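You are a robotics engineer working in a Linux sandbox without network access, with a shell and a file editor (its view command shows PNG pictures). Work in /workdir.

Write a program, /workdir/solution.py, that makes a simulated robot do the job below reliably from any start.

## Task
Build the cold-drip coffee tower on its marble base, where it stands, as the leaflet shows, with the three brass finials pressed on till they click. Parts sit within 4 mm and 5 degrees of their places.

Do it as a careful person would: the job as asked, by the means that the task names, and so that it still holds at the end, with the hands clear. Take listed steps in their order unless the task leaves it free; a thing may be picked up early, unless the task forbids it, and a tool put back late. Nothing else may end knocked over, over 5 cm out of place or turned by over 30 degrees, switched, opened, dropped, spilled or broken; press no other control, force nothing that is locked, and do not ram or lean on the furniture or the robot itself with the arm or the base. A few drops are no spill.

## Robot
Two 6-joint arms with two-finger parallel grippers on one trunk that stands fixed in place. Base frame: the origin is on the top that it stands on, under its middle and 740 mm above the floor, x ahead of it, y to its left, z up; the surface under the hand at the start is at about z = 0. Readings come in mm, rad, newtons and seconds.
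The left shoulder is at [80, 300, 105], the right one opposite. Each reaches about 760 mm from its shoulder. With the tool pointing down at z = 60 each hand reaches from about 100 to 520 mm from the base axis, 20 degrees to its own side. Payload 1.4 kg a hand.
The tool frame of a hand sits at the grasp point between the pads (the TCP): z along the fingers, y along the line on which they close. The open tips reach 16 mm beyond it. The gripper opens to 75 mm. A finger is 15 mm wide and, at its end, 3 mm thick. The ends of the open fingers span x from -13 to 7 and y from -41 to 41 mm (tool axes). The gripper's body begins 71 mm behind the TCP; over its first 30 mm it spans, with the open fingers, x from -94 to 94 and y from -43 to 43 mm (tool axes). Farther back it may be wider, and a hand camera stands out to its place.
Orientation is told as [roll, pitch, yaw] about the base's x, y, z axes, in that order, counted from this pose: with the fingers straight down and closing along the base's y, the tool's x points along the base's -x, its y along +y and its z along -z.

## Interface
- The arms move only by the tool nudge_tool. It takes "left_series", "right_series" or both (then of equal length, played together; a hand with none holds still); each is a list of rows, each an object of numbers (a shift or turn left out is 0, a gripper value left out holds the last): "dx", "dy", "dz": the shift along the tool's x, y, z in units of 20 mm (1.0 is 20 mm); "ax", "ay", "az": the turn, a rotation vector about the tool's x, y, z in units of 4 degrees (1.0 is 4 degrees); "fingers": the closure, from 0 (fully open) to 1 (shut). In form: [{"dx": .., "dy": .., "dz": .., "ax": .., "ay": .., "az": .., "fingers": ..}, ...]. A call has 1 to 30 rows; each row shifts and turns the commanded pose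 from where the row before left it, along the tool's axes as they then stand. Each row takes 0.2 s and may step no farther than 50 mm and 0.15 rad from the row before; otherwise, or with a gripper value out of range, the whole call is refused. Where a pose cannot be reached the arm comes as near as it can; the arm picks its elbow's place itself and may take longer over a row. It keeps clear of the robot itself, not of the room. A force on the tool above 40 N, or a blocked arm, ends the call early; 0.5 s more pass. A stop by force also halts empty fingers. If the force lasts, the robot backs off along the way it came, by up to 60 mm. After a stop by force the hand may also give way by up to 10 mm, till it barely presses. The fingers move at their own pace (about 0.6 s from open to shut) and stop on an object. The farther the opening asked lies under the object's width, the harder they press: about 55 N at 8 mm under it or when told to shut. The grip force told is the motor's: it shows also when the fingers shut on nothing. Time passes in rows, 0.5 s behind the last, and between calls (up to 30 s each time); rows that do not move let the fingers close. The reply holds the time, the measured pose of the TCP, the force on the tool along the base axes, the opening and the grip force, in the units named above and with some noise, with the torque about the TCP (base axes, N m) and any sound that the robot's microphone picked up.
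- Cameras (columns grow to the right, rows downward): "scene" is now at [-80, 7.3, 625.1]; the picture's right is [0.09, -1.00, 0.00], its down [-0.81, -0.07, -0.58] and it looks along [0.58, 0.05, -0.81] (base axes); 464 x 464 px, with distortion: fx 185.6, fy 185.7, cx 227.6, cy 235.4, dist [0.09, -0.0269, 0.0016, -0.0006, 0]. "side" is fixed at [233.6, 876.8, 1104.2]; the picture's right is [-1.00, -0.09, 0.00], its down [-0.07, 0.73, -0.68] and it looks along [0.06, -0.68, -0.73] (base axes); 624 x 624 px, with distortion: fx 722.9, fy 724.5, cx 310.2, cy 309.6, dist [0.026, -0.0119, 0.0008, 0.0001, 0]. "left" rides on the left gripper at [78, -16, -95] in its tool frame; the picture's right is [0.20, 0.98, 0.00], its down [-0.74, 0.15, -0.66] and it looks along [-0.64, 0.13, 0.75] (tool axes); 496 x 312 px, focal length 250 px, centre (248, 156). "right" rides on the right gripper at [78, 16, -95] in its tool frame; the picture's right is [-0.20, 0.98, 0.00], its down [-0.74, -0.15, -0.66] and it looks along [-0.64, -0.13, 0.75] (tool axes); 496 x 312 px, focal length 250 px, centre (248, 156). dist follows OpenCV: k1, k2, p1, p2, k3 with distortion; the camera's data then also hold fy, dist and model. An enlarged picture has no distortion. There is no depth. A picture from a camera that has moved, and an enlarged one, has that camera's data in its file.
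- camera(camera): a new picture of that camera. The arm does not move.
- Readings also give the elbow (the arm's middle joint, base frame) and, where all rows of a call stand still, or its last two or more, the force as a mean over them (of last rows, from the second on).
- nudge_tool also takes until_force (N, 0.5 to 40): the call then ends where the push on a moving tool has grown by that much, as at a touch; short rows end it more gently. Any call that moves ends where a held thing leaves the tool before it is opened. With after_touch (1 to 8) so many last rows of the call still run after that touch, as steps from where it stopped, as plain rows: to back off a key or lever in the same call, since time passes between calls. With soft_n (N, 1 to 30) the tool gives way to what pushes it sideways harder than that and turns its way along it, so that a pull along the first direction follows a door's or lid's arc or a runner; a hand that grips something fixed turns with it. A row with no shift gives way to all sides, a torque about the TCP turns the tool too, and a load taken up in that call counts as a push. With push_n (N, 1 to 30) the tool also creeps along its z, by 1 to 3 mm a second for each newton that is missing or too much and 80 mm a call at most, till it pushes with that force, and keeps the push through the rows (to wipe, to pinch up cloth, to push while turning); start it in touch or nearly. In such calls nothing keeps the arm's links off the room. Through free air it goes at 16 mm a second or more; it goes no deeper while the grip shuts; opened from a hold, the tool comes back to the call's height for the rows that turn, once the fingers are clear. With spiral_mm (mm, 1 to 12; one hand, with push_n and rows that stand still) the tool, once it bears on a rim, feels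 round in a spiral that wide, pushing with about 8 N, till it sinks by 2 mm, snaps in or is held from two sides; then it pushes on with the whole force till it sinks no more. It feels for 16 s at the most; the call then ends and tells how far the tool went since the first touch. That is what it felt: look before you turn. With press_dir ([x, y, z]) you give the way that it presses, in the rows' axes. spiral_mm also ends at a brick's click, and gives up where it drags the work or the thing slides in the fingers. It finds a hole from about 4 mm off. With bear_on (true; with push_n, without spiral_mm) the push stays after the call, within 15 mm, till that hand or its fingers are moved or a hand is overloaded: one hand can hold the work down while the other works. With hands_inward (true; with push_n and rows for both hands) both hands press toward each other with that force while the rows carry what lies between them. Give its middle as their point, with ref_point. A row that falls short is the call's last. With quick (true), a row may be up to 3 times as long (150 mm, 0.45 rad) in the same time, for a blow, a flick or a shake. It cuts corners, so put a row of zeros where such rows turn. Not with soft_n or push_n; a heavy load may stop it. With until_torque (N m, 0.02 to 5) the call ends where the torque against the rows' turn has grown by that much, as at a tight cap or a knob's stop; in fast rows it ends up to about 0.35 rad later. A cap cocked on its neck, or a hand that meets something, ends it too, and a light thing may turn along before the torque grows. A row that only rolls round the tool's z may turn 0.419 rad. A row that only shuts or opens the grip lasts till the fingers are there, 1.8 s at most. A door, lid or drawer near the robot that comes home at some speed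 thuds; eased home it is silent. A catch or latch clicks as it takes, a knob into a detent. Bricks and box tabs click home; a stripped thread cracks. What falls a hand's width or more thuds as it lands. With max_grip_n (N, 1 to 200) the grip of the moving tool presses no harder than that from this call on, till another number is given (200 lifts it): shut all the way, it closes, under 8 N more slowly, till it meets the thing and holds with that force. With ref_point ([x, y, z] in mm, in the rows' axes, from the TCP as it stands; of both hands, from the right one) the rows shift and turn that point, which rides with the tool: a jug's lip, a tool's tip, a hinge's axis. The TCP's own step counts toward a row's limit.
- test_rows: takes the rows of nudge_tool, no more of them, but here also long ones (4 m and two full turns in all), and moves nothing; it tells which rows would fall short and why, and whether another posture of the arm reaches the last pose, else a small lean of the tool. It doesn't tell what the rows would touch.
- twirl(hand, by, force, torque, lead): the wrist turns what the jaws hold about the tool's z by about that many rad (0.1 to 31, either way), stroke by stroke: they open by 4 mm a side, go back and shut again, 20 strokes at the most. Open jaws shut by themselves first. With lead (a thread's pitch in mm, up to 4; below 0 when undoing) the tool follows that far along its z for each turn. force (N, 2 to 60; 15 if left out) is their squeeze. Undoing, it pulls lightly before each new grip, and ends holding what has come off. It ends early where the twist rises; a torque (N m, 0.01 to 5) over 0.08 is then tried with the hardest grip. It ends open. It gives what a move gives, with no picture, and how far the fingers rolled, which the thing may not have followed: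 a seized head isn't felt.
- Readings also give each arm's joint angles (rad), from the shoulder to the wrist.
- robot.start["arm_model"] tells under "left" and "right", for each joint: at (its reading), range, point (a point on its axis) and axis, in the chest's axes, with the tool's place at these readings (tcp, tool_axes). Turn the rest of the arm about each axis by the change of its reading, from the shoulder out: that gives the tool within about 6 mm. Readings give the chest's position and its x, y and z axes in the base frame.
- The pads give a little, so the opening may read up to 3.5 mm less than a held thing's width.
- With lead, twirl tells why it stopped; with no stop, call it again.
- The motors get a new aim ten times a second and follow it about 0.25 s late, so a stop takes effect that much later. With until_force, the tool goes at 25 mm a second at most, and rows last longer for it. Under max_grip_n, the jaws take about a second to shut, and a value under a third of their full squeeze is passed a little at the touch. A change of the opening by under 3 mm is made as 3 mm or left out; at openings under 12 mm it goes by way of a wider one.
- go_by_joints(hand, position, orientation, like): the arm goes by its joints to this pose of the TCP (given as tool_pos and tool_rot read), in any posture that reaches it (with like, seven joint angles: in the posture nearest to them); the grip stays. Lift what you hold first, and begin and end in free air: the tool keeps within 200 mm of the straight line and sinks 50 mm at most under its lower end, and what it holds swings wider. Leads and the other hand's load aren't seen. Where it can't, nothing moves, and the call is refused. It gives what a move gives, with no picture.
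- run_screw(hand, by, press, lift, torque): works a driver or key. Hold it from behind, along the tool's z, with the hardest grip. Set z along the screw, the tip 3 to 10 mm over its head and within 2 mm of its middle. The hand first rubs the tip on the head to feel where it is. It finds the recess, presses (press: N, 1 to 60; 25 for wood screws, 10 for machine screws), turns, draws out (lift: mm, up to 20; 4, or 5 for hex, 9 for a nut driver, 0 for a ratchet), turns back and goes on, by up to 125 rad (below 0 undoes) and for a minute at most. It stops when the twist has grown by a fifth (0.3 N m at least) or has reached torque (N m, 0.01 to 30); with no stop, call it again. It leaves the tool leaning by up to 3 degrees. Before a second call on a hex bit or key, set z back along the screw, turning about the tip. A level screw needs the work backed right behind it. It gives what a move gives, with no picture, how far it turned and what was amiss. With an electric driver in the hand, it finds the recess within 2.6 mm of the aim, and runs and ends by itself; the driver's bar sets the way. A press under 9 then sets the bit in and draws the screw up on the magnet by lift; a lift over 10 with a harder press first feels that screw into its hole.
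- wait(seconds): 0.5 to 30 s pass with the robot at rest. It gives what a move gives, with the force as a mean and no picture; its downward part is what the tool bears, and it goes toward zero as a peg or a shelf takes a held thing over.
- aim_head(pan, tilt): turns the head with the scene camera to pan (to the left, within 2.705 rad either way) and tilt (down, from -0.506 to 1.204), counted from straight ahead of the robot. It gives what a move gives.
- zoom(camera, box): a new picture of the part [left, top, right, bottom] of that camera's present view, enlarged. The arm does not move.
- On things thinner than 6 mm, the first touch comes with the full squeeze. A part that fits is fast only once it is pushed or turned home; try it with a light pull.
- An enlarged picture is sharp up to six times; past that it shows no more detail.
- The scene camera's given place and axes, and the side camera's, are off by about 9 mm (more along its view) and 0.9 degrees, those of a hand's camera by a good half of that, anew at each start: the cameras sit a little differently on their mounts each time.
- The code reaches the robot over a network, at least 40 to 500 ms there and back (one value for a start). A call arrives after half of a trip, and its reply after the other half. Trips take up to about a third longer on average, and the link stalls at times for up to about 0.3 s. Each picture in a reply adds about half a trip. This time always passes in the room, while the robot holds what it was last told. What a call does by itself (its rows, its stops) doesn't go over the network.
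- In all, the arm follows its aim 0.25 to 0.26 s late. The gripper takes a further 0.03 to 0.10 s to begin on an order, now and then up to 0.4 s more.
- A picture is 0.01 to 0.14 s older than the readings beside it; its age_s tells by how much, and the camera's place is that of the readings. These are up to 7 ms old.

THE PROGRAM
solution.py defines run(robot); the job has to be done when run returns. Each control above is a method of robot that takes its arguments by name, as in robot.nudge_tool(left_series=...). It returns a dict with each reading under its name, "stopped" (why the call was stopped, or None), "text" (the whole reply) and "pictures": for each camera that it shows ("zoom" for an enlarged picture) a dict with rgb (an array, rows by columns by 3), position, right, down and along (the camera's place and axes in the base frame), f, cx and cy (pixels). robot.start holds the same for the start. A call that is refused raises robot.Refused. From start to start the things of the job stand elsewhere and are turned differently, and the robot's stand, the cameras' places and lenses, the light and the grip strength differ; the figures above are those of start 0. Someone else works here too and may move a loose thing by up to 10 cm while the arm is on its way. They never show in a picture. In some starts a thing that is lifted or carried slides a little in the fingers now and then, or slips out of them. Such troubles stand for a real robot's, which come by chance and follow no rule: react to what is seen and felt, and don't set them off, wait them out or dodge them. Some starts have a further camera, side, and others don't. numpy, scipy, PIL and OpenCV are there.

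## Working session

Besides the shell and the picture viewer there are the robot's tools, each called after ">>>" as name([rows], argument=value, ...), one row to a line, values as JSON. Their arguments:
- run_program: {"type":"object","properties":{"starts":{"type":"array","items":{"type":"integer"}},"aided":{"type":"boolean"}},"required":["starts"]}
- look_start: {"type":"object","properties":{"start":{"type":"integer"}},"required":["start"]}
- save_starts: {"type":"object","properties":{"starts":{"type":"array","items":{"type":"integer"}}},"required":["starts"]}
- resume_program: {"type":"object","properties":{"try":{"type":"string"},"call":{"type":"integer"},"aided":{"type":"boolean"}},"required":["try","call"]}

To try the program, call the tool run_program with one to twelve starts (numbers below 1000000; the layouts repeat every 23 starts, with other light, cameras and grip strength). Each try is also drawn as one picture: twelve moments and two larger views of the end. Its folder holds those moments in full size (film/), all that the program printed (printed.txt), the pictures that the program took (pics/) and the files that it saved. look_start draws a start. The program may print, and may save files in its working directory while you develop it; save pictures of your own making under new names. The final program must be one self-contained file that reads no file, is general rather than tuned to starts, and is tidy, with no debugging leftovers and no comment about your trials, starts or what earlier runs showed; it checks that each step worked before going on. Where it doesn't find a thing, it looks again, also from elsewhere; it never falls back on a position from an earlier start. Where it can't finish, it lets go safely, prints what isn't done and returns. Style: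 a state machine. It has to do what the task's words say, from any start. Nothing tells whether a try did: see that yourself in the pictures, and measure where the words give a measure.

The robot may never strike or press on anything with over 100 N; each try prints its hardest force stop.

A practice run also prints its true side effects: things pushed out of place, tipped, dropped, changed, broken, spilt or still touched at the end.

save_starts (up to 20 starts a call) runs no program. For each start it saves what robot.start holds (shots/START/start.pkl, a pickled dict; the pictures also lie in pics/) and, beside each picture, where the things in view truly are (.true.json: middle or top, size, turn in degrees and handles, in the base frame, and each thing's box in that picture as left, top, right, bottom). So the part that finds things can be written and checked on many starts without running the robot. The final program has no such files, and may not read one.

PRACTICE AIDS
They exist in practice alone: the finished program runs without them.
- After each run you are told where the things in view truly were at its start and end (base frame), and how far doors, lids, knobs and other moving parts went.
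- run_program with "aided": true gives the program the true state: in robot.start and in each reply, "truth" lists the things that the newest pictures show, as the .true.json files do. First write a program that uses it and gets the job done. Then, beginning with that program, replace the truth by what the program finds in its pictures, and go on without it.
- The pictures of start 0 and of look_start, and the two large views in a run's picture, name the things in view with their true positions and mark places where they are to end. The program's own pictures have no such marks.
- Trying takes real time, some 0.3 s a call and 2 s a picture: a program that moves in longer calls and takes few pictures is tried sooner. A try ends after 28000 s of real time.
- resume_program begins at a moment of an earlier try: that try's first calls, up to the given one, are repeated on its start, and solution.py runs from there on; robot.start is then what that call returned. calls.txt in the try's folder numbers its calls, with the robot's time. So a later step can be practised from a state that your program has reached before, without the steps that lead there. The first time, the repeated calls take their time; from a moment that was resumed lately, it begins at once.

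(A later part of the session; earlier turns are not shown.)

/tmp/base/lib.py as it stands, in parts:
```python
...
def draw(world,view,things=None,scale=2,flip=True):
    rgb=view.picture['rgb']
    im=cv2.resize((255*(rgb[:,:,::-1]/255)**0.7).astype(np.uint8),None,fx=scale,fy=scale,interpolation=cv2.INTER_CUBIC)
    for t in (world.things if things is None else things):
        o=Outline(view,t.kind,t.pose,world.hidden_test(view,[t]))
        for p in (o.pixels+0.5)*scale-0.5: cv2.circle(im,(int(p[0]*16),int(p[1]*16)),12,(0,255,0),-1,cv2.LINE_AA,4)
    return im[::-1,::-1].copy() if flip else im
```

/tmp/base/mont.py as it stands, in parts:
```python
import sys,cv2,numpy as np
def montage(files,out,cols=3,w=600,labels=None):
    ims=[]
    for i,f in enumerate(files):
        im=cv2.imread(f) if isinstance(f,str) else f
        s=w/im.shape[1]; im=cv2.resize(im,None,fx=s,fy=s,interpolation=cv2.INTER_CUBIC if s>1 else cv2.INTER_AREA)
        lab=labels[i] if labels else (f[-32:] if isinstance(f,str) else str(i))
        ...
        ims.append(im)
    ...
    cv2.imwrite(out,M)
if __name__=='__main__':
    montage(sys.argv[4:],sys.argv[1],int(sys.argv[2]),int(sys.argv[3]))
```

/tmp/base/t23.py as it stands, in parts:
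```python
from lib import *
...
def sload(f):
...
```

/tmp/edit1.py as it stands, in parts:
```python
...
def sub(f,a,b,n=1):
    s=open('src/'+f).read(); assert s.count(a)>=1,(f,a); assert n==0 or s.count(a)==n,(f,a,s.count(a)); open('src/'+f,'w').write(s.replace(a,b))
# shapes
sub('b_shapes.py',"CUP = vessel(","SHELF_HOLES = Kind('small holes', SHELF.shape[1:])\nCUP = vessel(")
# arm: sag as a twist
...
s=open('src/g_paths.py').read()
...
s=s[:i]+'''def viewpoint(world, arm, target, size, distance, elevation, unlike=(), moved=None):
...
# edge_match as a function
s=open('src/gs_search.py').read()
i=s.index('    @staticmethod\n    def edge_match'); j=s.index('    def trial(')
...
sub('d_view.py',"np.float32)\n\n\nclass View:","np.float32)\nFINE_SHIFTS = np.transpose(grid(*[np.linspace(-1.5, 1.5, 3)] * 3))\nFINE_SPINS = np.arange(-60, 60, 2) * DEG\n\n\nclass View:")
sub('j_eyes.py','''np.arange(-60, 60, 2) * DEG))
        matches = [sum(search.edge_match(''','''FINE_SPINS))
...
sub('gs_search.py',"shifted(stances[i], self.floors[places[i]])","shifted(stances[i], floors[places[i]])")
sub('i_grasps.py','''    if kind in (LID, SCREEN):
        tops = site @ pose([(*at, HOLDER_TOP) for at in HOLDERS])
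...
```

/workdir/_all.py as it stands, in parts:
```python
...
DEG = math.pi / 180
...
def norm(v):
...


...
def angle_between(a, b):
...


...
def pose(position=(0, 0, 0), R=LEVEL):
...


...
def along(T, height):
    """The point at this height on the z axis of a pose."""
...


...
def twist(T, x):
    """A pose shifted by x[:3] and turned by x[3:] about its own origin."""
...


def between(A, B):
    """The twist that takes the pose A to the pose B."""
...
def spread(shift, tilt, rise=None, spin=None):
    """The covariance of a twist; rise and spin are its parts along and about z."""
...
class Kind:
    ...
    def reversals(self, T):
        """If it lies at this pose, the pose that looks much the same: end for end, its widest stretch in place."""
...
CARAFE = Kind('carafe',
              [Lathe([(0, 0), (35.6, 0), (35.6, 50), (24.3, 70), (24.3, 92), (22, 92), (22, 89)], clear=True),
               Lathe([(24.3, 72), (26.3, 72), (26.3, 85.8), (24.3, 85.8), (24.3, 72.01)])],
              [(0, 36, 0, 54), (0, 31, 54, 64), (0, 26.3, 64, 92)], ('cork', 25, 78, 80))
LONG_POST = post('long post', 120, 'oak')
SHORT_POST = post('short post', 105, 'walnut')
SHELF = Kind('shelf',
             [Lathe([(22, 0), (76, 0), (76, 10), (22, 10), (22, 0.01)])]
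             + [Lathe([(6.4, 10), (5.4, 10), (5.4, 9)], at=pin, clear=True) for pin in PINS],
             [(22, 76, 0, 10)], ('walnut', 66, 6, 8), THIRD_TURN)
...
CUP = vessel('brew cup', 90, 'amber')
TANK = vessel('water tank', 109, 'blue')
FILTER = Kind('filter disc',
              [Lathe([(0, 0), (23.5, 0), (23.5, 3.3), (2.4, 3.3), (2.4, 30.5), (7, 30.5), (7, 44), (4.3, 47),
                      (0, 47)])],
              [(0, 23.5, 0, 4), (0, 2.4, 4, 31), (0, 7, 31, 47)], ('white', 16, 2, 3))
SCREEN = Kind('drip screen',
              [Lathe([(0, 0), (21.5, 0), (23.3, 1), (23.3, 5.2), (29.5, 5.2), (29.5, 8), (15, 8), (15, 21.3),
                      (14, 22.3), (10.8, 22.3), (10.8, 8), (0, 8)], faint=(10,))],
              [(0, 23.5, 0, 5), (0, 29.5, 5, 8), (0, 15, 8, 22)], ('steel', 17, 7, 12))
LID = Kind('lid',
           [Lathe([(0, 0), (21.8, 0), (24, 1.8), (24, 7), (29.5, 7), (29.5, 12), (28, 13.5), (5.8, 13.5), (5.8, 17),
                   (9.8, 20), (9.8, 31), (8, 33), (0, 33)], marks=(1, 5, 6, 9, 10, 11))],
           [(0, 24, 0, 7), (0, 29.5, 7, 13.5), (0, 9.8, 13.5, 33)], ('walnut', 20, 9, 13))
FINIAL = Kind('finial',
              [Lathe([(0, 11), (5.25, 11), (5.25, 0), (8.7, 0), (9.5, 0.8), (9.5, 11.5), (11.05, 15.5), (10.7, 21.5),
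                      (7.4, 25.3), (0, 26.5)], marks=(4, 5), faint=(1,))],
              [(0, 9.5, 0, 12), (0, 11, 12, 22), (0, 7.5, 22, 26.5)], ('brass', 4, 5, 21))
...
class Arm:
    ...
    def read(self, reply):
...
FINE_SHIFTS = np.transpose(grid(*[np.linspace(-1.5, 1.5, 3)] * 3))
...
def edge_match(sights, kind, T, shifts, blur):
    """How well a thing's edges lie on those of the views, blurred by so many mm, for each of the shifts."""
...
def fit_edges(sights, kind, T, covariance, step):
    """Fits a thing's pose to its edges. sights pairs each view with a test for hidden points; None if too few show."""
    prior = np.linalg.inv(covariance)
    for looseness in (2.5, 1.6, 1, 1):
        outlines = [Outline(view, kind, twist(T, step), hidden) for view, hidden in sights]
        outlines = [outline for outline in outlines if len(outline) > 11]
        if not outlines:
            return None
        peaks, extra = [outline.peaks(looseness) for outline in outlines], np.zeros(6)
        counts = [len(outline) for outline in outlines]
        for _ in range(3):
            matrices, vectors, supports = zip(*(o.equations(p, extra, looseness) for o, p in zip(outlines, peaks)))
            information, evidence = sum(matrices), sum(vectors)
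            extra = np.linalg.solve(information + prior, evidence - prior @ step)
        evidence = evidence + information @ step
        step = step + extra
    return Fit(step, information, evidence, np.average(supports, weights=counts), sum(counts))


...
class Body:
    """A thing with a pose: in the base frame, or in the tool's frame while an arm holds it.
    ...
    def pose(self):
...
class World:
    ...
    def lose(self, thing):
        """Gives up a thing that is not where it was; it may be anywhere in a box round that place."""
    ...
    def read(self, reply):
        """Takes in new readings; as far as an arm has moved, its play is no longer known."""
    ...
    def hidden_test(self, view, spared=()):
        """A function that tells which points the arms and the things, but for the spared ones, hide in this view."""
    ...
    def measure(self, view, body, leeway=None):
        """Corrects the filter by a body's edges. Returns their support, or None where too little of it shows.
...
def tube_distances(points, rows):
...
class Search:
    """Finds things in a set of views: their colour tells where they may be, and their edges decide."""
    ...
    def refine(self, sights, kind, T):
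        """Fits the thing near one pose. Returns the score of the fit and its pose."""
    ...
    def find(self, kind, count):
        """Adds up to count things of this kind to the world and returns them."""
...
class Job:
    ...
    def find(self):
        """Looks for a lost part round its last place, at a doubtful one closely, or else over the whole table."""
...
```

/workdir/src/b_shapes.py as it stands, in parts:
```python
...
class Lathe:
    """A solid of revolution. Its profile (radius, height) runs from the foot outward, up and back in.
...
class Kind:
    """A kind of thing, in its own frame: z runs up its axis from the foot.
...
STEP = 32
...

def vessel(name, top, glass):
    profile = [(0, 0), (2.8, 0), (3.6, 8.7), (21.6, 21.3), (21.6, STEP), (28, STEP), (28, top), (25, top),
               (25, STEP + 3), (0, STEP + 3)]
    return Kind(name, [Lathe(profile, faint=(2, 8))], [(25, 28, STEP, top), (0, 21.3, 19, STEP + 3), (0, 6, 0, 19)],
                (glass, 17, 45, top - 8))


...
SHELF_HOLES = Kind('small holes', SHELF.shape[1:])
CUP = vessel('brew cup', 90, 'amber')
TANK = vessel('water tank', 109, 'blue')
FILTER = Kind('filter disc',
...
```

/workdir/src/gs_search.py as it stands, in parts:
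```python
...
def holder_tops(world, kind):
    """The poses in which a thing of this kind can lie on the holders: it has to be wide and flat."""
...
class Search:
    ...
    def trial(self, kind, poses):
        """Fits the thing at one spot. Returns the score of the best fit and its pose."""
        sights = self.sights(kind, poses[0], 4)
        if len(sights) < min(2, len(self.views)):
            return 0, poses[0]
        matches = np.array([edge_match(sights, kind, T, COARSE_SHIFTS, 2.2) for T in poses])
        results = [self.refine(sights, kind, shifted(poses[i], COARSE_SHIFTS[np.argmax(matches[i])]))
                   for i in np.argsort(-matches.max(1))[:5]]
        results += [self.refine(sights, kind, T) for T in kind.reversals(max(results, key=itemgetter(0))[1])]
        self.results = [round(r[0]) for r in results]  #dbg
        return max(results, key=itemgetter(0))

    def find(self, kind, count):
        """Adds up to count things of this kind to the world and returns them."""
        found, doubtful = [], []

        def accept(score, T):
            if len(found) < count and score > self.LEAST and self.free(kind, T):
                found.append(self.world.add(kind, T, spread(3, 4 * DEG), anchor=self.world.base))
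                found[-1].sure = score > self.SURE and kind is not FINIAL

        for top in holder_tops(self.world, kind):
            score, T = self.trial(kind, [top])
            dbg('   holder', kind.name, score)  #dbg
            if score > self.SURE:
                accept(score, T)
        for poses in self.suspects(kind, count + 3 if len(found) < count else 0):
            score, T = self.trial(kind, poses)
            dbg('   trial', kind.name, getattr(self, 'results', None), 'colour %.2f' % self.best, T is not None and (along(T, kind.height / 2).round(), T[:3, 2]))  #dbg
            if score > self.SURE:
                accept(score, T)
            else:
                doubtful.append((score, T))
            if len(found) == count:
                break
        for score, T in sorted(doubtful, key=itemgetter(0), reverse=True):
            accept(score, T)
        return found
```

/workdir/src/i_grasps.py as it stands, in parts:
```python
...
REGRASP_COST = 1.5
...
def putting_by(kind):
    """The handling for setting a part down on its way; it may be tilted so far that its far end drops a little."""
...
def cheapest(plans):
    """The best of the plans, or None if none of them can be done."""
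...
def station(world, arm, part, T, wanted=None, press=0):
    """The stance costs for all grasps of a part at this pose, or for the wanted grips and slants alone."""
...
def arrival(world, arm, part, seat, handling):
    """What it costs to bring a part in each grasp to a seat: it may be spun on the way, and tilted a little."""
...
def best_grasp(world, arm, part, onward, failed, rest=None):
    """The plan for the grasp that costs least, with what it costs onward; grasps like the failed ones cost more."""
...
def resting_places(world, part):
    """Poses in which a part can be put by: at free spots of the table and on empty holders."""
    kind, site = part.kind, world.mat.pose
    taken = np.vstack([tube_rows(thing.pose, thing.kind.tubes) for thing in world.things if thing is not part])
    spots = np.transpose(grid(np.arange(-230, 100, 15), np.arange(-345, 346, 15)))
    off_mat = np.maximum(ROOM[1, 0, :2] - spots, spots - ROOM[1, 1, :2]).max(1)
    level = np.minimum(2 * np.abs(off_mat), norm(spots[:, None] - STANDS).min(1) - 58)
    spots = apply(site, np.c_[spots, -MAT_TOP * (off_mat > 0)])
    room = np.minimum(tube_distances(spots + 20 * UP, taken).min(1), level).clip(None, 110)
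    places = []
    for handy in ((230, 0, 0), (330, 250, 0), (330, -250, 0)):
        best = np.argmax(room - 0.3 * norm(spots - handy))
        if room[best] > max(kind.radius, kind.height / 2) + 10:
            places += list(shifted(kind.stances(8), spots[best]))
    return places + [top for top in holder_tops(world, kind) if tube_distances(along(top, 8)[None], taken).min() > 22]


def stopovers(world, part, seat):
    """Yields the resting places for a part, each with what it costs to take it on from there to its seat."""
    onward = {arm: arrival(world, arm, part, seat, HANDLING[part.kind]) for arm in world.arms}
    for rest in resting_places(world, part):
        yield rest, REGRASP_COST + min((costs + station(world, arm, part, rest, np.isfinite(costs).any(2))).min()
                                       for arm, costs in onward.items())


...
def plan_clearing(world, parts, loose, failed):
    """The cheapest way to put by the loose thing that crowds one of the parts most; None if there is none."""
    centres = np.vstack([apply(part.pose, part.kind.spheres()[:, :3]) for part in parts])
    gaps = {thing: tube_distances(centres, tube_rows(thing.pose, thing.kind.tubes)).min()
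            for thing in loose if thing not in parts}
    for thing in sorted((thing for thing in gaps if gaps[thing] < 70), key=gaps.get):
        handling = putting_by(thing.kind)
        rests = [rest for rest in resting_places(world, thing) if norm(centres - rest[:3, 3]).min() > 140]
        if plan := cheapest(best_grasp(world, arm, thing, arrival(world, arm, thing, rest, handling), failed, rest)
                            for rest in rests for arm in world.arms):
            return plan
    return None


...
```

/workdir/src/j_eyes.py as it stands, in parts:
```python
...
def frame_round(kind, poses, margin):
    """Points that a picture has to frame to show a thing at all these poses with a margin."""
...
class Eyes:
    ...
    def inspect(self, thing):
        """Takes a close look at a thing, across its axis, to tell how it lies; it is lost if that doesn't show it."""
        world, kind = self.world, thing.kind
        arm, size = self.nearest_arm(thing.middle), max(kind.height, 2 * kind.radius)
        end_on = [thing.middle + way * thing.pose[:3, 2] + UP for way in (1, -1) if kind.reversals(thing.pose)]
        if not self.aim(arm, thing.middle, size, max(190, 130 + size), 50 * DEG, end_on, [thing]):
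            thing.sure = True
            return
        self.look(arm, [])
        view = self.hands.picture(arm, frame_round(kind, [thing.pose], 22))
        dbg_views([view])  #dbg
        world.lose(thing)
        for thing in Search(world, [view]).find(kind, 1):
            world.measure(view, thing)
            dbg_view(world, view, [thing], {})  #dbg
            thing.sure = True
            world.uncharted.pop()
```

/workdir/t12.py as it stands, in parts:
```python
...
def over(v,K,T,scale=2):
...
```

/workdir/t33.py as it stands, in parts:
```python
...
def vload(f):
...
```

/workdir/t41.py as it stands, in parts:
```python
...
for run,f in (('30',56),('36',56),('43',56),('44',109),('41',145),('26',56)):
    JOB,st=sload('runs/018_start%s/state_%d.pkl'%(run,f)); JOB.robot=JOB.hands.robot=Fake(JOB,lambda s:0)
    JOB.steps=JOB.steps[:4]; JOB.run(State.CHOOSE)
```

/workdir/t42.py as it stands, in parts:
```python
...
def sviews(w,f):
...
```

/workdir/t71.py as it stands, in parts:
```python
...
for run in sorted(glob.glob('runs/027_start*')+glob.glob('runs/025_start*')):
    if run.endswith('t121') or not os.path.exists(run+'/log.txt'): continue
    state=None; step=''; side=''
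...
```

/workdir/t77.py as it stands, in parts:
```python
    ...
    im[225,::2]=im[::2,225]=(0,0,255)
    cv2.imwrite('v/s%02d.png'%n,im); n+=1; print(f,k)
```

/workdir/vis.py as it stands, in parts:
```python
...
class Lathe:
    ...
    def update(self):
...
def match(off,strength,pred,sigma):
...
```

View /workdir/v/m1.png

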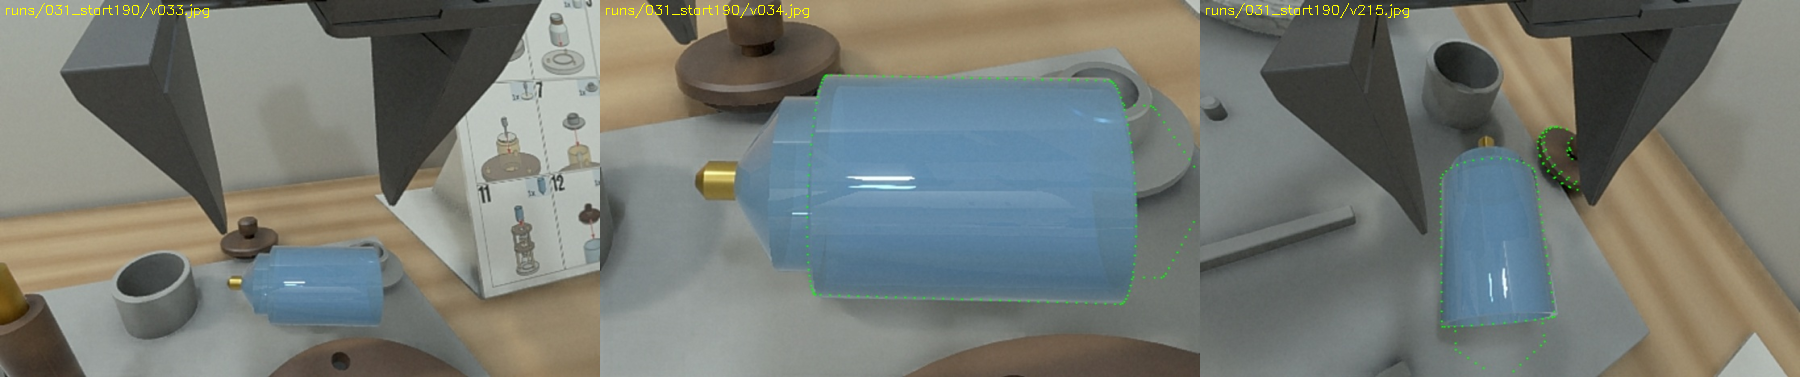

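```bash
cd /workdir; cat t42.py | head -20; cat > t81.py <<'EOF'
exec(open('t42.py').read().split("if __name__=='__main__':\n  for s,c")[0])
exec(open('t33.py').read().split("HOLES=")[0].split("\n",1)[1]); VERBOSE[0]=True
w,v=vload('runs/031_start190/v034.pkl'); tank=[t for t in w.things if t.kind is TANK][0]; w.things.remove(tank)
sights=[(v,w.hidden_test(v))]
for i,T in enumerate([tank.pose]+TANK.reversals(tank.pose)):
    fit=fit_edges(sights,TANK,T,spread(3,7*DEG),np.zeros(6)); T=twist(T,fit.step)
    print(fit.support,fit.count,edge_match(sights,TANK,T,FINE_SHIFTS,0.3).max(),along(T,54.5),T[:3,2])
    cv2.imwrite('v/s%02d.png'%i,draw(w,v,[Body(TANK,T,None)],2))
EOF
python t81.py; python mont.py v/m1.png 2 900 v/s00.png v/s01.png
```

```text
exec(open('t23.py').read().split("if __name__")[0])
VERBOSE[0]=True
def sviews(w,f):
    out=[]
    for d in pickle.load(open(f,'rb')):
        w.read(d['readings']); arm=[a for a in w.arms if a.side==d['side']][0]
        v=View(arm,w.other(arm),d['readings'],dict(d['pic'],rgb=cv2.imdecode(d['png'],1))); v.pose=d['pose']; out.append(v)
    return out
if __name__=='__main__':
  for s,c,n in((23,905,910),(36,878,883),(41,1229,1234)):
    job,st=sload('runs/018_start%d/state_%d.pkl'%(s,c)); w=job.world
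    lid=[t for t in w.things if t.kind is LID][0]; print(s,lid.middle)
    v=sviews(w,'runs/018_start%d/set_%d.pkl'%(s,n)); w.lose(lid)
    for t in Search(w,v).find(LID,1): print(w.measure(v[0],t),t.middle,t.pose[:3,2])
0.6895100866647974 225 27.28767123287671 [ 465.75 -302.4    33.44] [ 0.3   0.95 -0.01]
0.7665474296162775 242 31.299145299145298 [ 475.25 -271.71   33.35] [-0.28 -0.96  0.01]
```

View /workdir/v/m1.png

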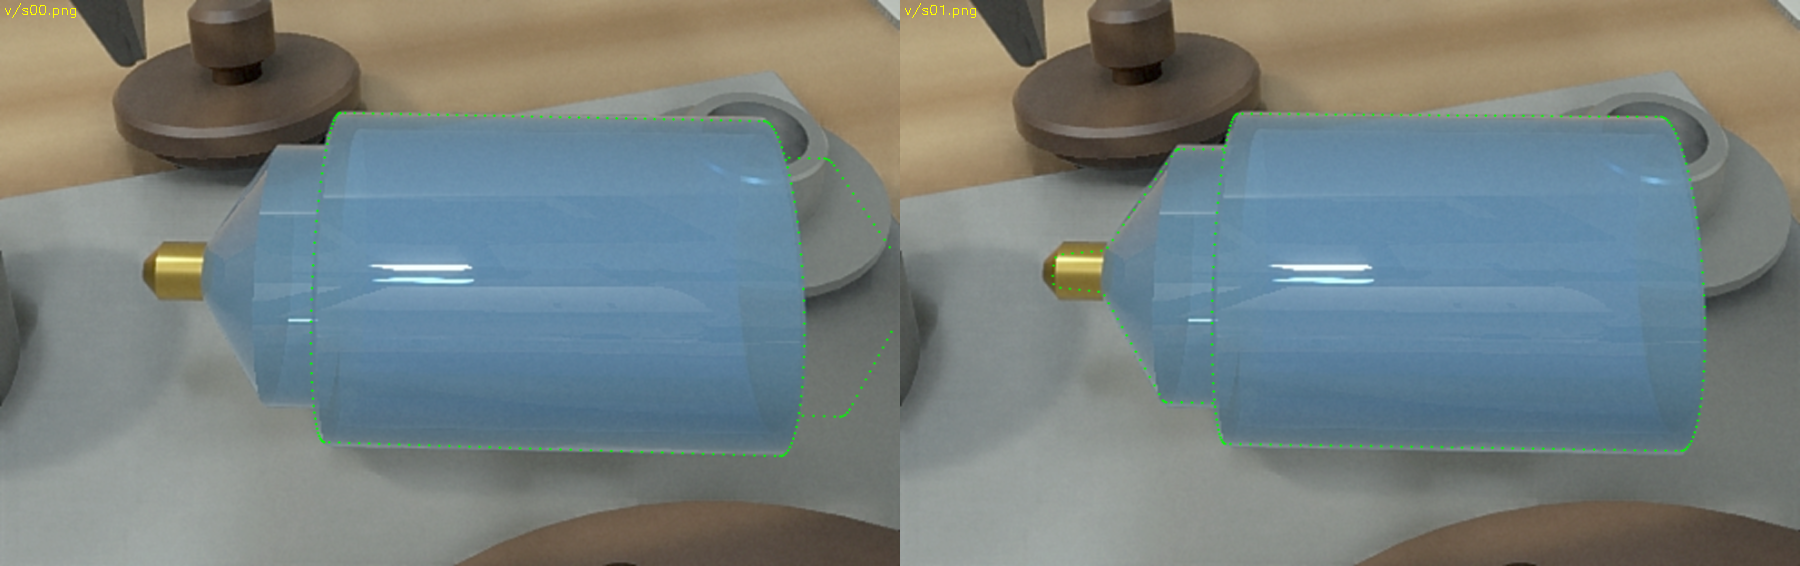

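```bash
cd /workdir; cat > t82.py <<'EOF'
import re
exec(open('t42.py').read().split("if __name__=='__main__':\n  for s,c")[0])
VERBOSE[0]=False
KINDS={k.name:k for k in (LONG_POST,SHORT_POST,CUP,TANK)}
def cases():
    for run in sorted(glob.glob('runs/02[57]_*')+glob.glob('runs/03*')):
        if not os.path.exists(run+'/log.txt'): continue
        L=open(run+'/log.txt').read().split('\n'); call=None
        for i,l in enumerate(L):
            if l.startswith('[CHOOSE]'): call=int(l.split('call=')[1])
            m=re.match(r'   set_(\d+) 1$',l)
            if m and L[i-2].startswith('[FIND]'):
                name=next((k for k in KINDS if L[i+1].startswith('   trial '+k)),None)
                if name and os.path.exists('%s/state_%d.pkl'%(run,call)): yield run,call,int(m[1]),KINDS[name]
if __name__=='__main__':
    n=0
    for run,call,st,kind in list(cases())[int(sys.argv[1])::2]:
        out=[]
        for k in range(3):
            job,_=sload('%s/state_%d.pkl'%(run,call)); w=job.world
            thing=next(t for t in w.things if not t.sure); before=thing.pose
            if abs(before[2,2])>0.3: break
            v=sviews(w,'%s/set_%d.pkl'%(run,st)); w.lose(thing); S=Search(w,v); t0=time.process_time()
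            for t in S.find(kind,1):
                sights=[(v[0],w.hidden_test(v[0],[t]))]
                out.append('%+.0f %s %.0fs'%(t.pose[:3,2]@before[:3,2],S.results[5:],time.process_time()-t0))
                if k==0: cv2.imwrite('v/c_%s_%d.png'%(run[5:],st),draw(w,v[0],[t],1))
        if out: print(run[5:],st,kind.name,' | '.join(out),flush=True)
EOF
rm -f v/c_*; (python t82.py 0 > /tmp/a.txt 2>&1 &); python t82.py 1 > /tmp/b.txt 2>&1; sleep 5; cat /tmp/a.txt /tmp/b.txt; python mont.py v/m1.png 3 500 v/c_*
```

```text
025_start72 284 brew cup +1 [27] 3s | +1 [27] 3s | +1 [27] 3s
025_start72 293 brew cup +1 [18] 4s | +1 [18] 4s | +1 [18] 5s
025_start72 301 brew cup +1 [28] 3s | +1 [28] 4s | +1 [28] 4s
025_start72 310 brew cup +1 [18] 4s | +1 [18] 4s | +1 [18] 4s
025_start98 117 water tank +1 [27] 8s | +1 [28] 8s | +1 [27] 7s
025_start98 982 water tank +1 [27] 2s | +1 [27] 2s | +1 [27] 2s
027_start116 471 brew cup +1 [24] 3s | +1 [24] 2s | +1 [24] 2s
027_start167 115 water tank +1 [26] 7s | +1 [26] 8s | +1 [25] 8s
030_start171 619 short post +1 [24] 2s | +1 [24] 2s | +1 [24] 2s
030_start171 659 short post +1 [21] 3s | +1 [21] 3s | +1 [21] 3s
030_start171 696 short post +1 [24] 2s | +1 [25] 1s | +1 [25] 2s
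030_start171 735 short post +1 [21] 3s | +1 [21] 3s | +1 [21] 2s
031_start190 115 water tank -1 [16] 12s | -1 [16] 11s | -1 [16] 11s
025_start72 289 brew cup +1 [28] 3s | +1 [28] 3s | +1 [28] 3s
025_start72 297 brew cup +1 [19] 3s | +1 [20] 3s | +1 [20] 3s
025_start72 306 brew cup +1 [28] 3s | +1 [20] 3s | +1 [29] 3s
025_start75 114 water tank +1 [31] 9s | +1 [32] 9s | +1 [31] 8s
025_start98 978 water tank +1 [29] 2s | +1 [29] 2s | +1 [29] 2s
025_start98 988 water tank +1 [32] 2s | +1 [32] 2s | +1 [32] 2s
027_start121 62 water tank +1 [23] 12s | +1 [23] 12s | +1 [23] 12s
027_start144 62 water tank -1 [11] 12s | -1 [8] 11s | -1 [10] 12s
030_start171 601 short post +1 [26] 1s | +1 [25] 1s | +1 [26] 2s
030_start171 639 short post +1 [25] 2s | +1 [25] 2s | +1 [25] 2s
030_start171 677 short post +1 [24] 1s | +1 [25] 2s | +1 [25] 1s
030_start171 715 short post +1 [25] 2s | +1 [25] 2s | +1 [25] 2s
030_start171 755 short post +1 [23] 1s | +1 [23] 1s | +1 [23] 1s
030_start175 279 brew cup -1 [9] 8s | -1 [9] 8s | -1 [0] 9s
031_start189 504 short post +1 [29] 2s | +1 [30] 2s | +1 [30] 3s
```

View /workdir/v/m1.png

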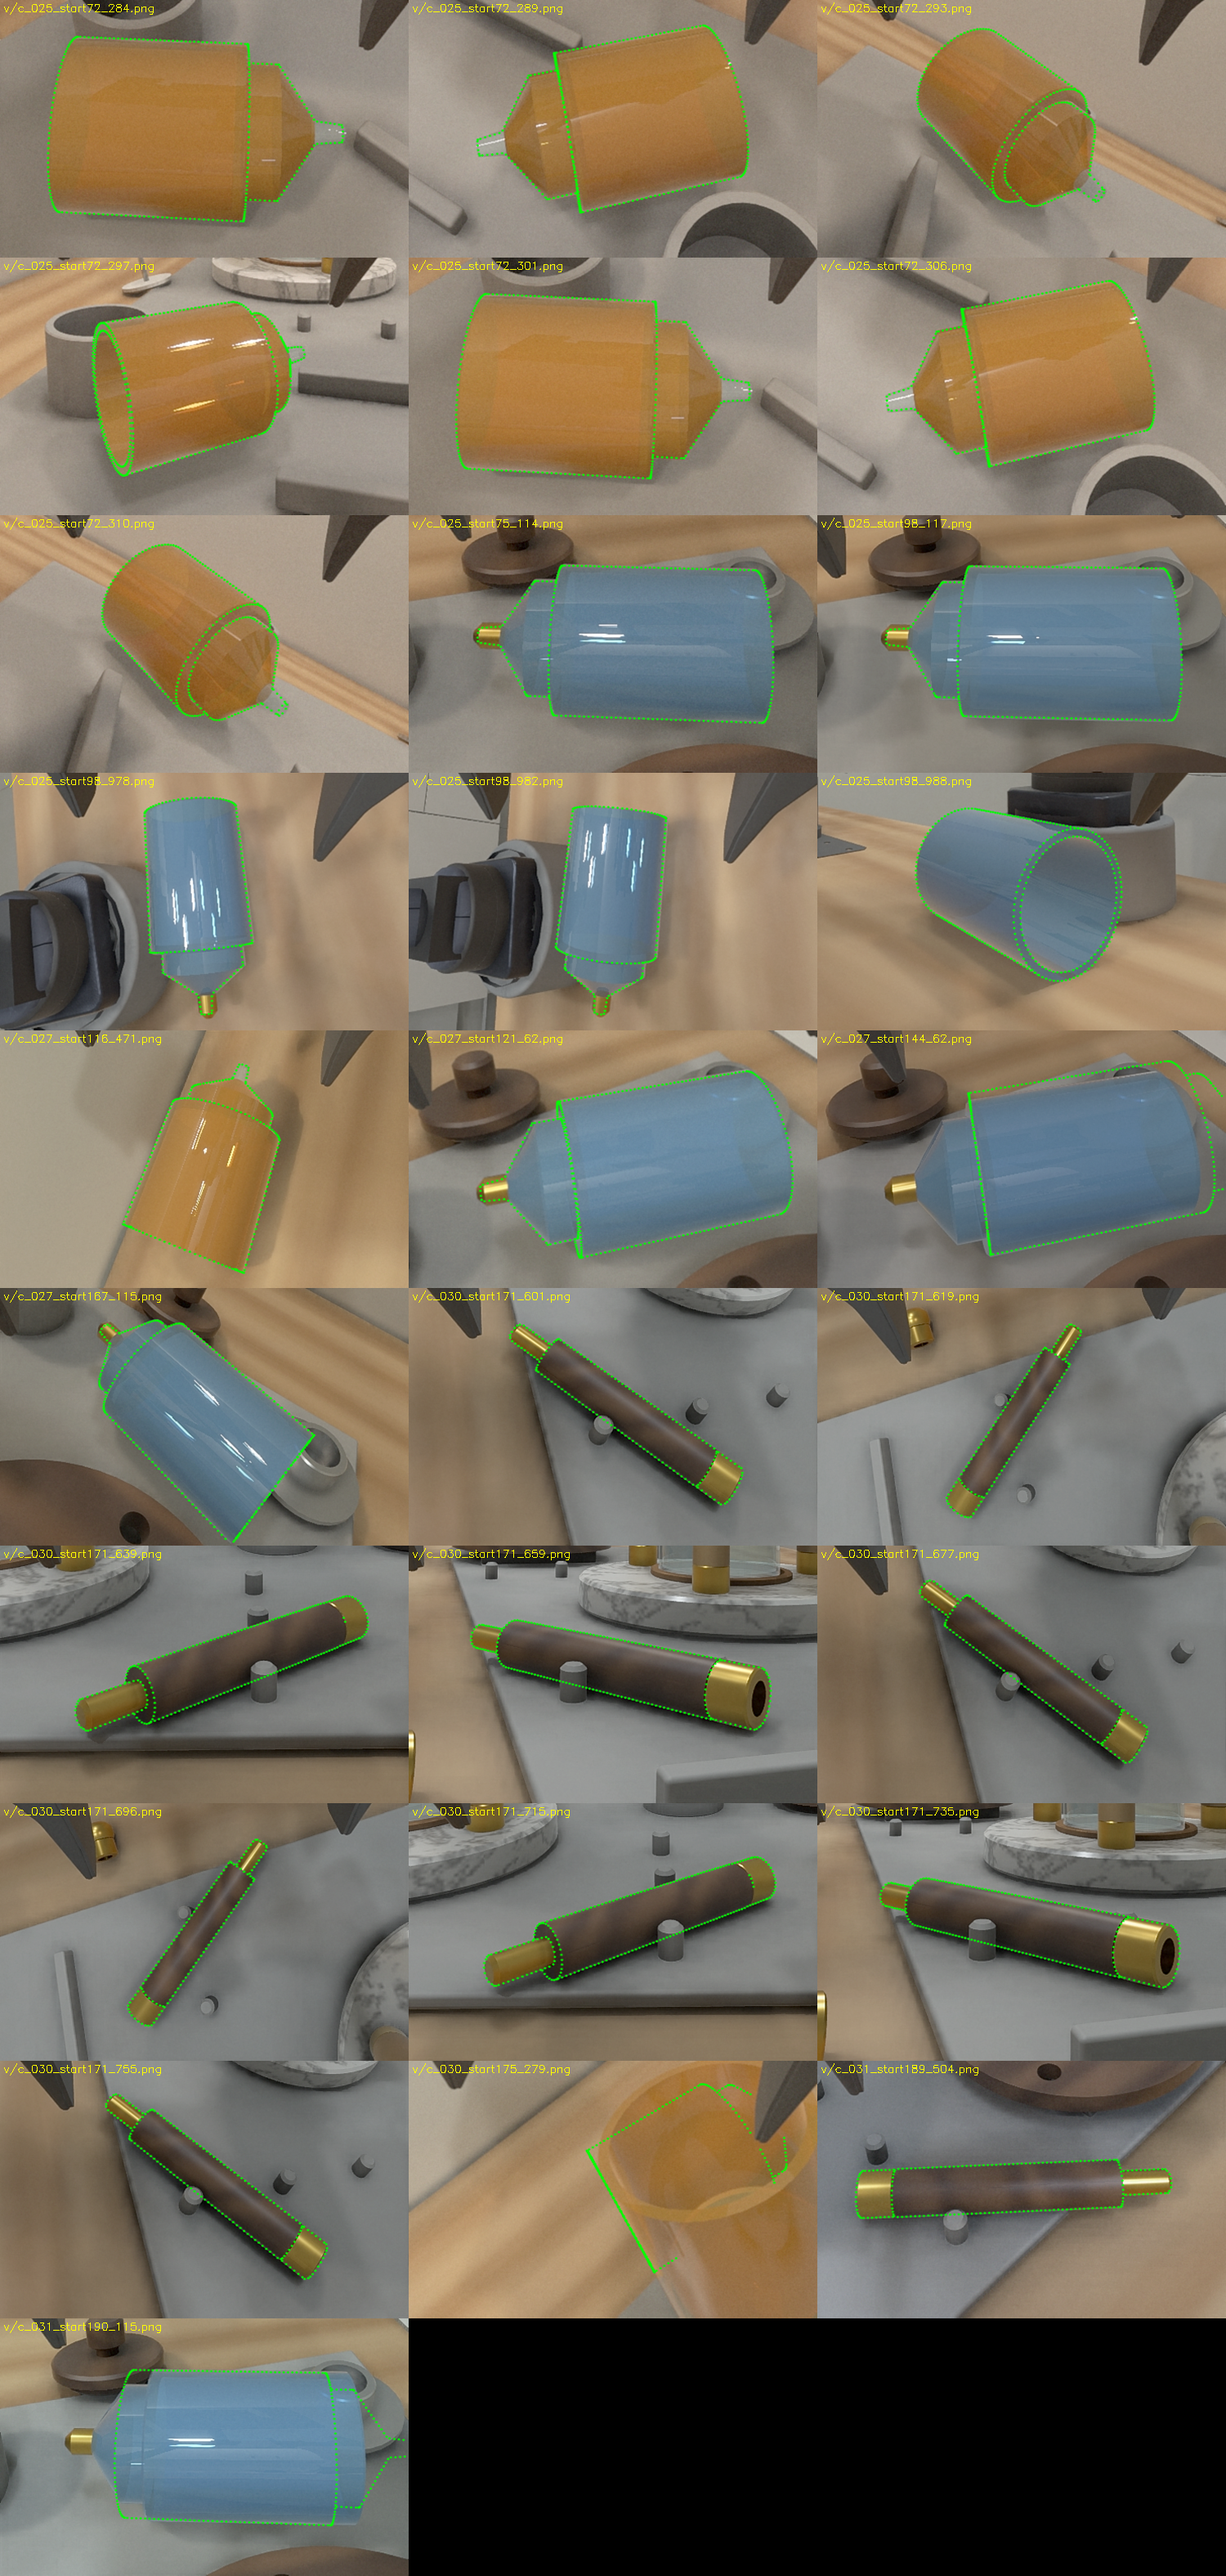

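```bash
cd /workdir; python - <<'EOF'
exec(open('/tmp/edit1.py').read().split('# shapes')[0])
sub('b_shapes.py', """def vessel(name, top, glass):
    profile = [(0, 0), (2.8, 0), (3.6, 8.7), (21.6, 21.3), (21.6, STEP), (28, STEP), (28, top), (25, top),
               (25, STEP + 3), (0, STEP + 3)]
    return Kind(name, [Lathe(profile, faint=(2, 8))], [(25, 28, STEP, top), (0, 21.3, 19, STEP + 3), (0, 6, 0, 19)],
                (glass, 17, 45, top - 8))
""", """def vessel(name, top, glass, nozzle):
    profile = [*nozzle, (21.6, 21.3), (21.6, STEP), (28, STEP), (28, top), (25, top), (25, STEP + 3), (0, STEP + 3)]
    return Kind(name, [Lathe(profile, faint=(len(nozzle) - 1, len(profile) - 2))],
                [(25, 28, STEP, top), (0, 21.3, 19, STEP + 3), (0, 6, 0, 19)], (glass, 17, 45, top - 8))
""")
sub('b_shapes.py', """CUP = vessel('brew cup', 90, 'amber')
TANK = vessel('water tank', 109, 'blue')""", """CUP = vessel('brew cup', 90, 'amber', [(0, 0), (2.8, 0), (3.6, 8.7)])
TANK = vessel('water tank', 109, 'blue', [(0, -2), (2.5, -2), (4.8, 0.3), (4.8, 9)])""")
sub('gs_search.py', '''    def find(self, kind, count):
        """Adds up to count things of this kind to the world and returns them."""
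        found, doubtful = [], []
''', '''    def find(self, kind, count, hints=()):
        """Adds up to count things of this kind to the world and returns them; hints are poses that they may have."""
        found, doubtful = [], [self.trial(kind, [T]) for T in hints]
''')
sub('j_eyes.py', """frame_round(kind, [thing.pose], 22))""", """frame_round(kind, [thing.pose, *kind.reversals(thing.pose)], 22))""")
sub('j_eyes.py', """Search(world, [view]).find(kind, 1):""", """Search(world, [view]).find(kind, 1, [thing.pose]):""")
sub('i_grasps.py', '''    """Poses in which a part can be put by: at free spots of the table and on empty holders."""''',
'''    """Poses in which a part can be put by: at free spots of the table and on empty holders.

    Each comes with a cost, which is high where a tall part would stand on end and might fall over.
    """''')
sub('i_grasps.py', """    return places + [top for top in holder_tops(world, kind) if tube_distances(along(top, 8)[None], taken).min() > 22]
""", """    places += [top for top in holder_tops(world, kind) if tube_distances(along(top, 8)[None], taken).min() > 22]
    return [(T, REGRASP_COST + 3 * (kind.height > 3 * kind.radius and abs(T[2, 2]) > 0.9)) for T in places]
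""")
sub('i_grasps.py', """    for rest in resting_places(world, part):
        yield rest, REGRASP_COST + min((costs + station(world, arm, part, rest, np.isfinite(costs).any(2))).min()
                                       for arm, costs in onward.items())
""", """    for rest, cost in resting_places(world, part):
        yield rest, cost + min((costs + station(world, arm, part, rest, np.isfinite(costs).any(2))).min()
                               for arm, costs in onward.items())
""")
sub('i_grasps.py', """        handling = putting_by(thing.kind)
        rests = [rest for rest in resting_places(world, thing) if norm(centres - rest[:3, 3]).min() > 140]
        if plan := cheapest(best_grasp(world, arm, thing, arrival(world, arm, thing, rest, handling), failed, rest)
                            for rest in rests for arm in world.arms):
            return plan
""", """        handling = putting_by(thing.kind)
        plans = [best_grasp(world, arm, thing, cost + arrival(world, arm, thing, rest, handling), failed, rest)
                 for rest, cost in resting_places(world, thing) if norm(centres - rest[:3, 3]).min() > 140
                 for arm in world.arms]
        if plan := cheapest(plans):
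            return plan
""")
EOF
sed -i 's/S.find(kind,1)/S.find(kind,1,[before])/; s/S.results\[5:\]/round(edge_match([(v[0],w.hidden_test(v[0],[t]))],kind,t.pose,FINE_SHIFTS,.3).max())/; s/range(3)/range(2)/' t82.py
python t81.py; rm -f v/c_*; (python t82.py 0 > /tmp/a.txt 2>&1 &); python t82.py 1 > /tmp/b.txt 2>&1; sleep 8; cat /tmp/a.txt /tmp/b.txt; python mont.py v/m1.png 3 450 v/c_027* v/c_031* v/c_030_start175* v/c_025_start75* v/s01.png
```

```text
0.6944998967528191 224 27.59447004608295 [ 465.75 -302.4    33.45] [ 0.3   0.95 -0.01]
0.7922316816583803 246 33.516949152542374 [ 475.27 -271.83   33.24] [-0.29 -0.96  0.01]
025_start72 284 brew cup +1 34 3s | +1 34 4s
025_start72 293 brew cup +1 27 4s | +1 27 4s
025_start72 301 brew cup +1 35 3s | +1 35 3s
025_start72 310 brew cup +1 28 4s | +1 28 5s
025_start98 117 water tank +1 34 8s | +1 33 9s
025_start98 982 water tank +1 33 2s | +1 33 2s
027_start116 471 brew cup +1 29 3s | +1 29 2s
027_start167 115 water tank +1 33 7s | +1 33 7s
030_start171 619 short post +1 31 2s | +1 31 2s
030_start171 659 short post +1 27 3s | +1 27 3s
030_start171 696 short post +1 32 2s | +1 32 2s
030_start171 735 short post +1 28 3s | +1 28 3s
031_start190 115 water tank +1 33 11s | +1 33 11s
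025_start72 289 brew cup +1 28 3s | +1 27 3s
025_start72 297 brew cup +1 36 2s | +1 36 3s
025_start72 306 brew cup +1 28 2s | +1 28 3s
025_start75 114 water tank +1 34 9s | +1 34 9s
025_start98 978 water tank +1 31 2s | +1 31 2s
025_start98 988 water tank +1 32 2s | +1 32 3s
027_start121 62 water tank +1 29 12s | +1 29 13s
027_start144 62 water tank -1 21 8s | +1 29 9s
030_start171 601 short post +1 34 2s | +1 34 2s
030_start171 639 short post +1 35 3s | +1 35 3s
030_start171 677 short post +1 33 2s | +1 33 1s
030_start171 715 short post +1 35 3s | +1 35 2s
030_start171 755 short post +1 33 1s | +1 33 2s
030_start175 279 brew cup -0 18 8s | -1 17 7s
031_start189 504 short post +1 37 3s | +1 37 2s
```

View /workdir/v/m1.png

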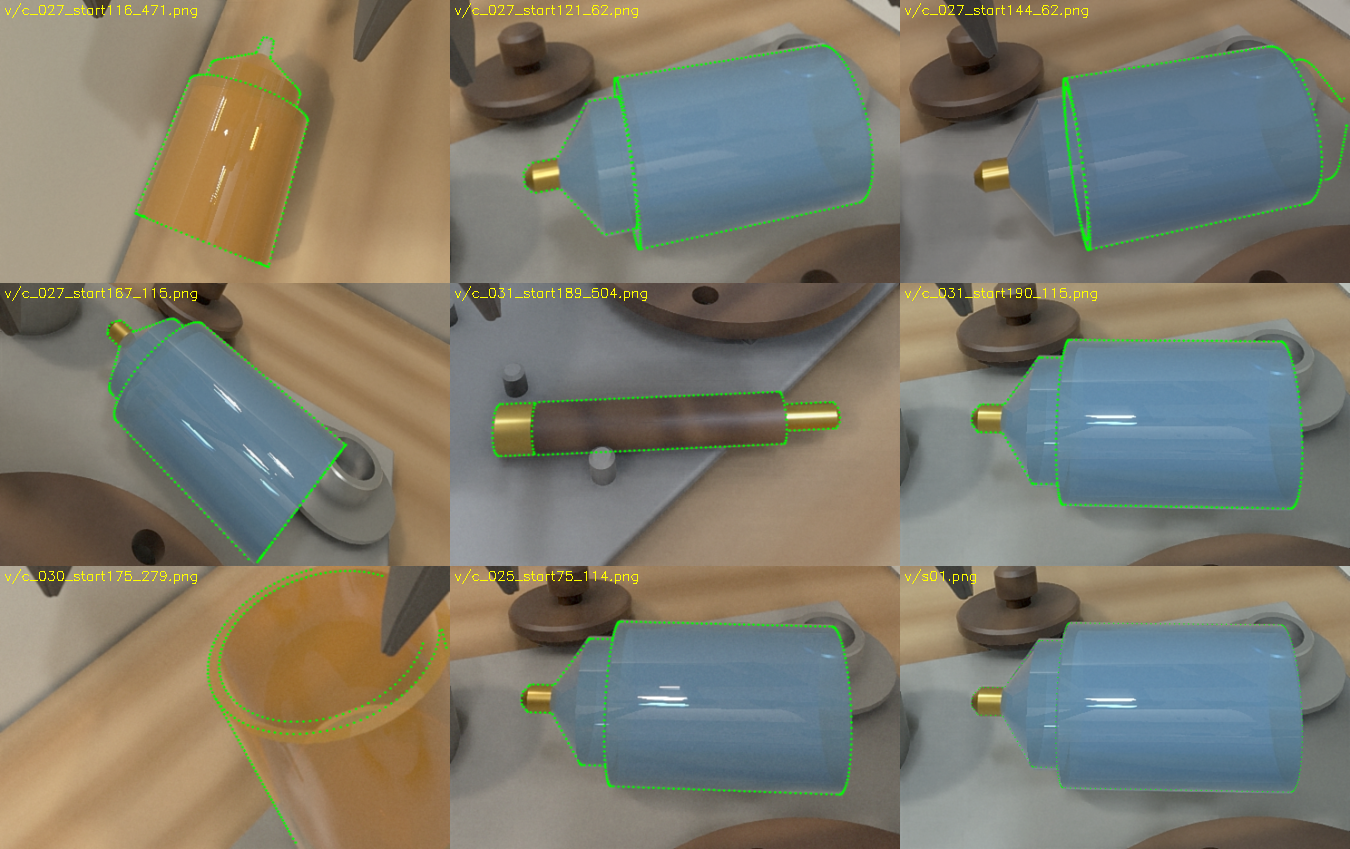

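```bash
cd /workdir; cat > t83.py <<'EOF'
exec(open('t82.py').read().split("if __name__=='__main__':\n    n=0")[0])
for run,call,st in (('runs/027_start144',58,62),('runs/031_start190',111,115)):
    call=[c for r,c,s,k in cases() if r==run and s==st][0]
    job,_=sload('%s/state_%d.pkl'%(run,call)); w=job.world
    thing=next(t for t in w.things if not t.sure); T0=thing.pose
    v=sviews(w,'%s/set_%d.pkl'%(run,st)); w.lose(thing); S=Search(w,v); sights=S.sights(TANK,T0,4)
    best=max((S.refine(sights,TANK,T0) for _ in range(8)),key=itemgetter(0)); print(best[0],between(T0,best[1]))
    print('from hint',[round(S.refine(sights,TANK,T0)[0]) for _ in range(10)])
    print('from best',[round(S.refine(sights,TANK,best[1])[0]) for _ in range(10)])
    R=TANK.reversals(best[1])[0]; rr=[S.refine(sights,TANK,R) for _ in range(10)]
    print('reversed',[round(r[0]) for r in rr]); print('back',[round(S.refine(sights,TANK,TANK.reversals(r[1])[0])[0]) for r in rr])
    print('trial',[round(S.trial(TANK,[T0])[0]) for _ in range(10)])
EOF
python t83.py
```

```text
29.72222222222222 [-0.65  0.38 -1.72 -0.01  0.   -0.01]
from hint [30, 30, 30, 30, 30, 30, 30, 30, 30, 30]
from best [30, 30, 30, 30, 30, 30, 30, 30, 30, 30]
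reversed [27, 27, 27, 27, 27, 27, 27, 27, 27, 27]
back [30, 30, 29, 28, 30, 29, 30, 30, 30, 30]
trial [30, 30, 30, 30, 30, 30, 30, 30, 30, 30]
33.851694915254235 [ 1.1  -0.42 -3.22 -0.04  0.01 -0.03]
from hint [34, 33, 34, 33, 34, 33, 33, 34, 34, 34]
from best [33, 33, 33, 33, 33, 33, 33, 33, 33, 33]
reversed [28, 27, 27, 28, 27, 28, 27, 27, 28, 27]
back [33, 34, 33, 33, 33, 33, 34, 34, 33, 33]
trial [34, 34, 32, 33, 33, 33, 34, 32, 33, 33]
```

```bash
cd /workdir; python - <<'EOF'
exec(open('/tmp/edit1.py').read().split('# shapes')[0])
sub('gs_search.py', """        results += [self.refine(sights, kind, T) for T in kind.reversals(max(results, key=itemgetter(0))[1])]
""", """        for _ in range(3):
            best = max(results, key=itemgetter(0))[1]
            results += [self.refine(sights, kind, T) for other in kind.reversals(best) for T in (best, other)]
""")
sub('gs_search.py', """        found, doubtful = [], [self.trial(kind, [T]) for T in hints]
""", """        found, doubtful, hinted = [], [], [self.trial(kind, [T]) for T in hints]
""")
sub('gs_search.py', """            if score > self.SURE:
                accept(score, T)
            else:
                doubtful.append((score, T))
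""", """            if score > self.SURE:
                accept(*max([(score, T), *hinted], key=itemgetter(0)))
            else:
                doubtful.append((score, T))
""")
sub('gs_search.py', "in sorted(doubtful, key", "in sorted(doubtful + hinted, key")
EOF
cat > t84.py <<'EOF'
# all recorded close looks: new result against the pose the run went on with
exec(open('t82.py').read().split("if __name__=='__main__':\n    n=0")[0])
KINDS.update({k.name:k for k in (FINIAL,FILTER,LID,SCREEN,SHELF,CARAFE)})
def allcases():
    for run in sorted(glob.glob('runs/031*')+glob.glob('runs/027_start144')):
        if not os.path.exists(run+'/log.txt'): continue
        L=open(run+'/log.txt').read().split('\n'); call=None
        for i,l in enumerate(L):
            if l.startswith('[CHOOSE]'): call=int(l.split('call=')[1])
            m=re.match(r'   set_(\d+) 1$',l)
            if m and L[i-2].startswith('[FIND]') and os.path.exists('%s/state_%s.pkl'%(run,m[1])): yield run,call,int(m[1])
for run,call,st in list(allcases())[int(sys.argv[1])::2]:
    job,_=sload('%s/state_%d.pkl'%(run,call)); w=job.world
    thing=next(t for t in w.things if not t.sure); before=thing.pose; kind=thing.kind
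    after,_=sload('%s/state_%d.pkl'%(run,st)); old=after.world.things[-1]
    v=sviews(w,'%s/set_%d.pkl'%(run,st)); w.lose(thing); S=Search(w,v); t0=time.process_time()
    r=S.find(kind,1,[before]); out='none'
    for t in r:
        w.measure(v[0],t); d,a=norm(t.middle-old.middle),angle_between(t.pose[:3,2],old.pose[:3,2])/DEG
        out='' if d<3 and a<8 else 'DIFF %.0f mm %.0f deg'%(d,a)
        if out: cv2.imwrite('v/c_%s_%d.png'%(run[5:],st),draw(w,v[0],[t],1))
    print(run[5:],st,kind.name,out,'%.0fs'%(time.process_time()-t0),flush=True)
EOF
rm -f v/c_*; (python t84.py 0 > /tmp/a.txt 2>&1 &); python t84.py 1 > /tmp/b.txt 2>&1; sleep 10; cat /tmp/a.txt /tmp/b.txt | wc -l;  grep -h "DIFF\|none\|Error\|tank" /tmp/a.txt /tmp/b.txt; awk '{print $NF}' /tmp/a.txt /tmp/b.txt | sort -n | uniq -c | tr '\n' ' '
```

```text
57
027_start144 62 water tank  16s
031_start190 115 water tank DIFF 31 mm 179 deg 14s
      2 1s       8 2s       8 3s      27 4s      10 5s       1 14s       1 16s 
```

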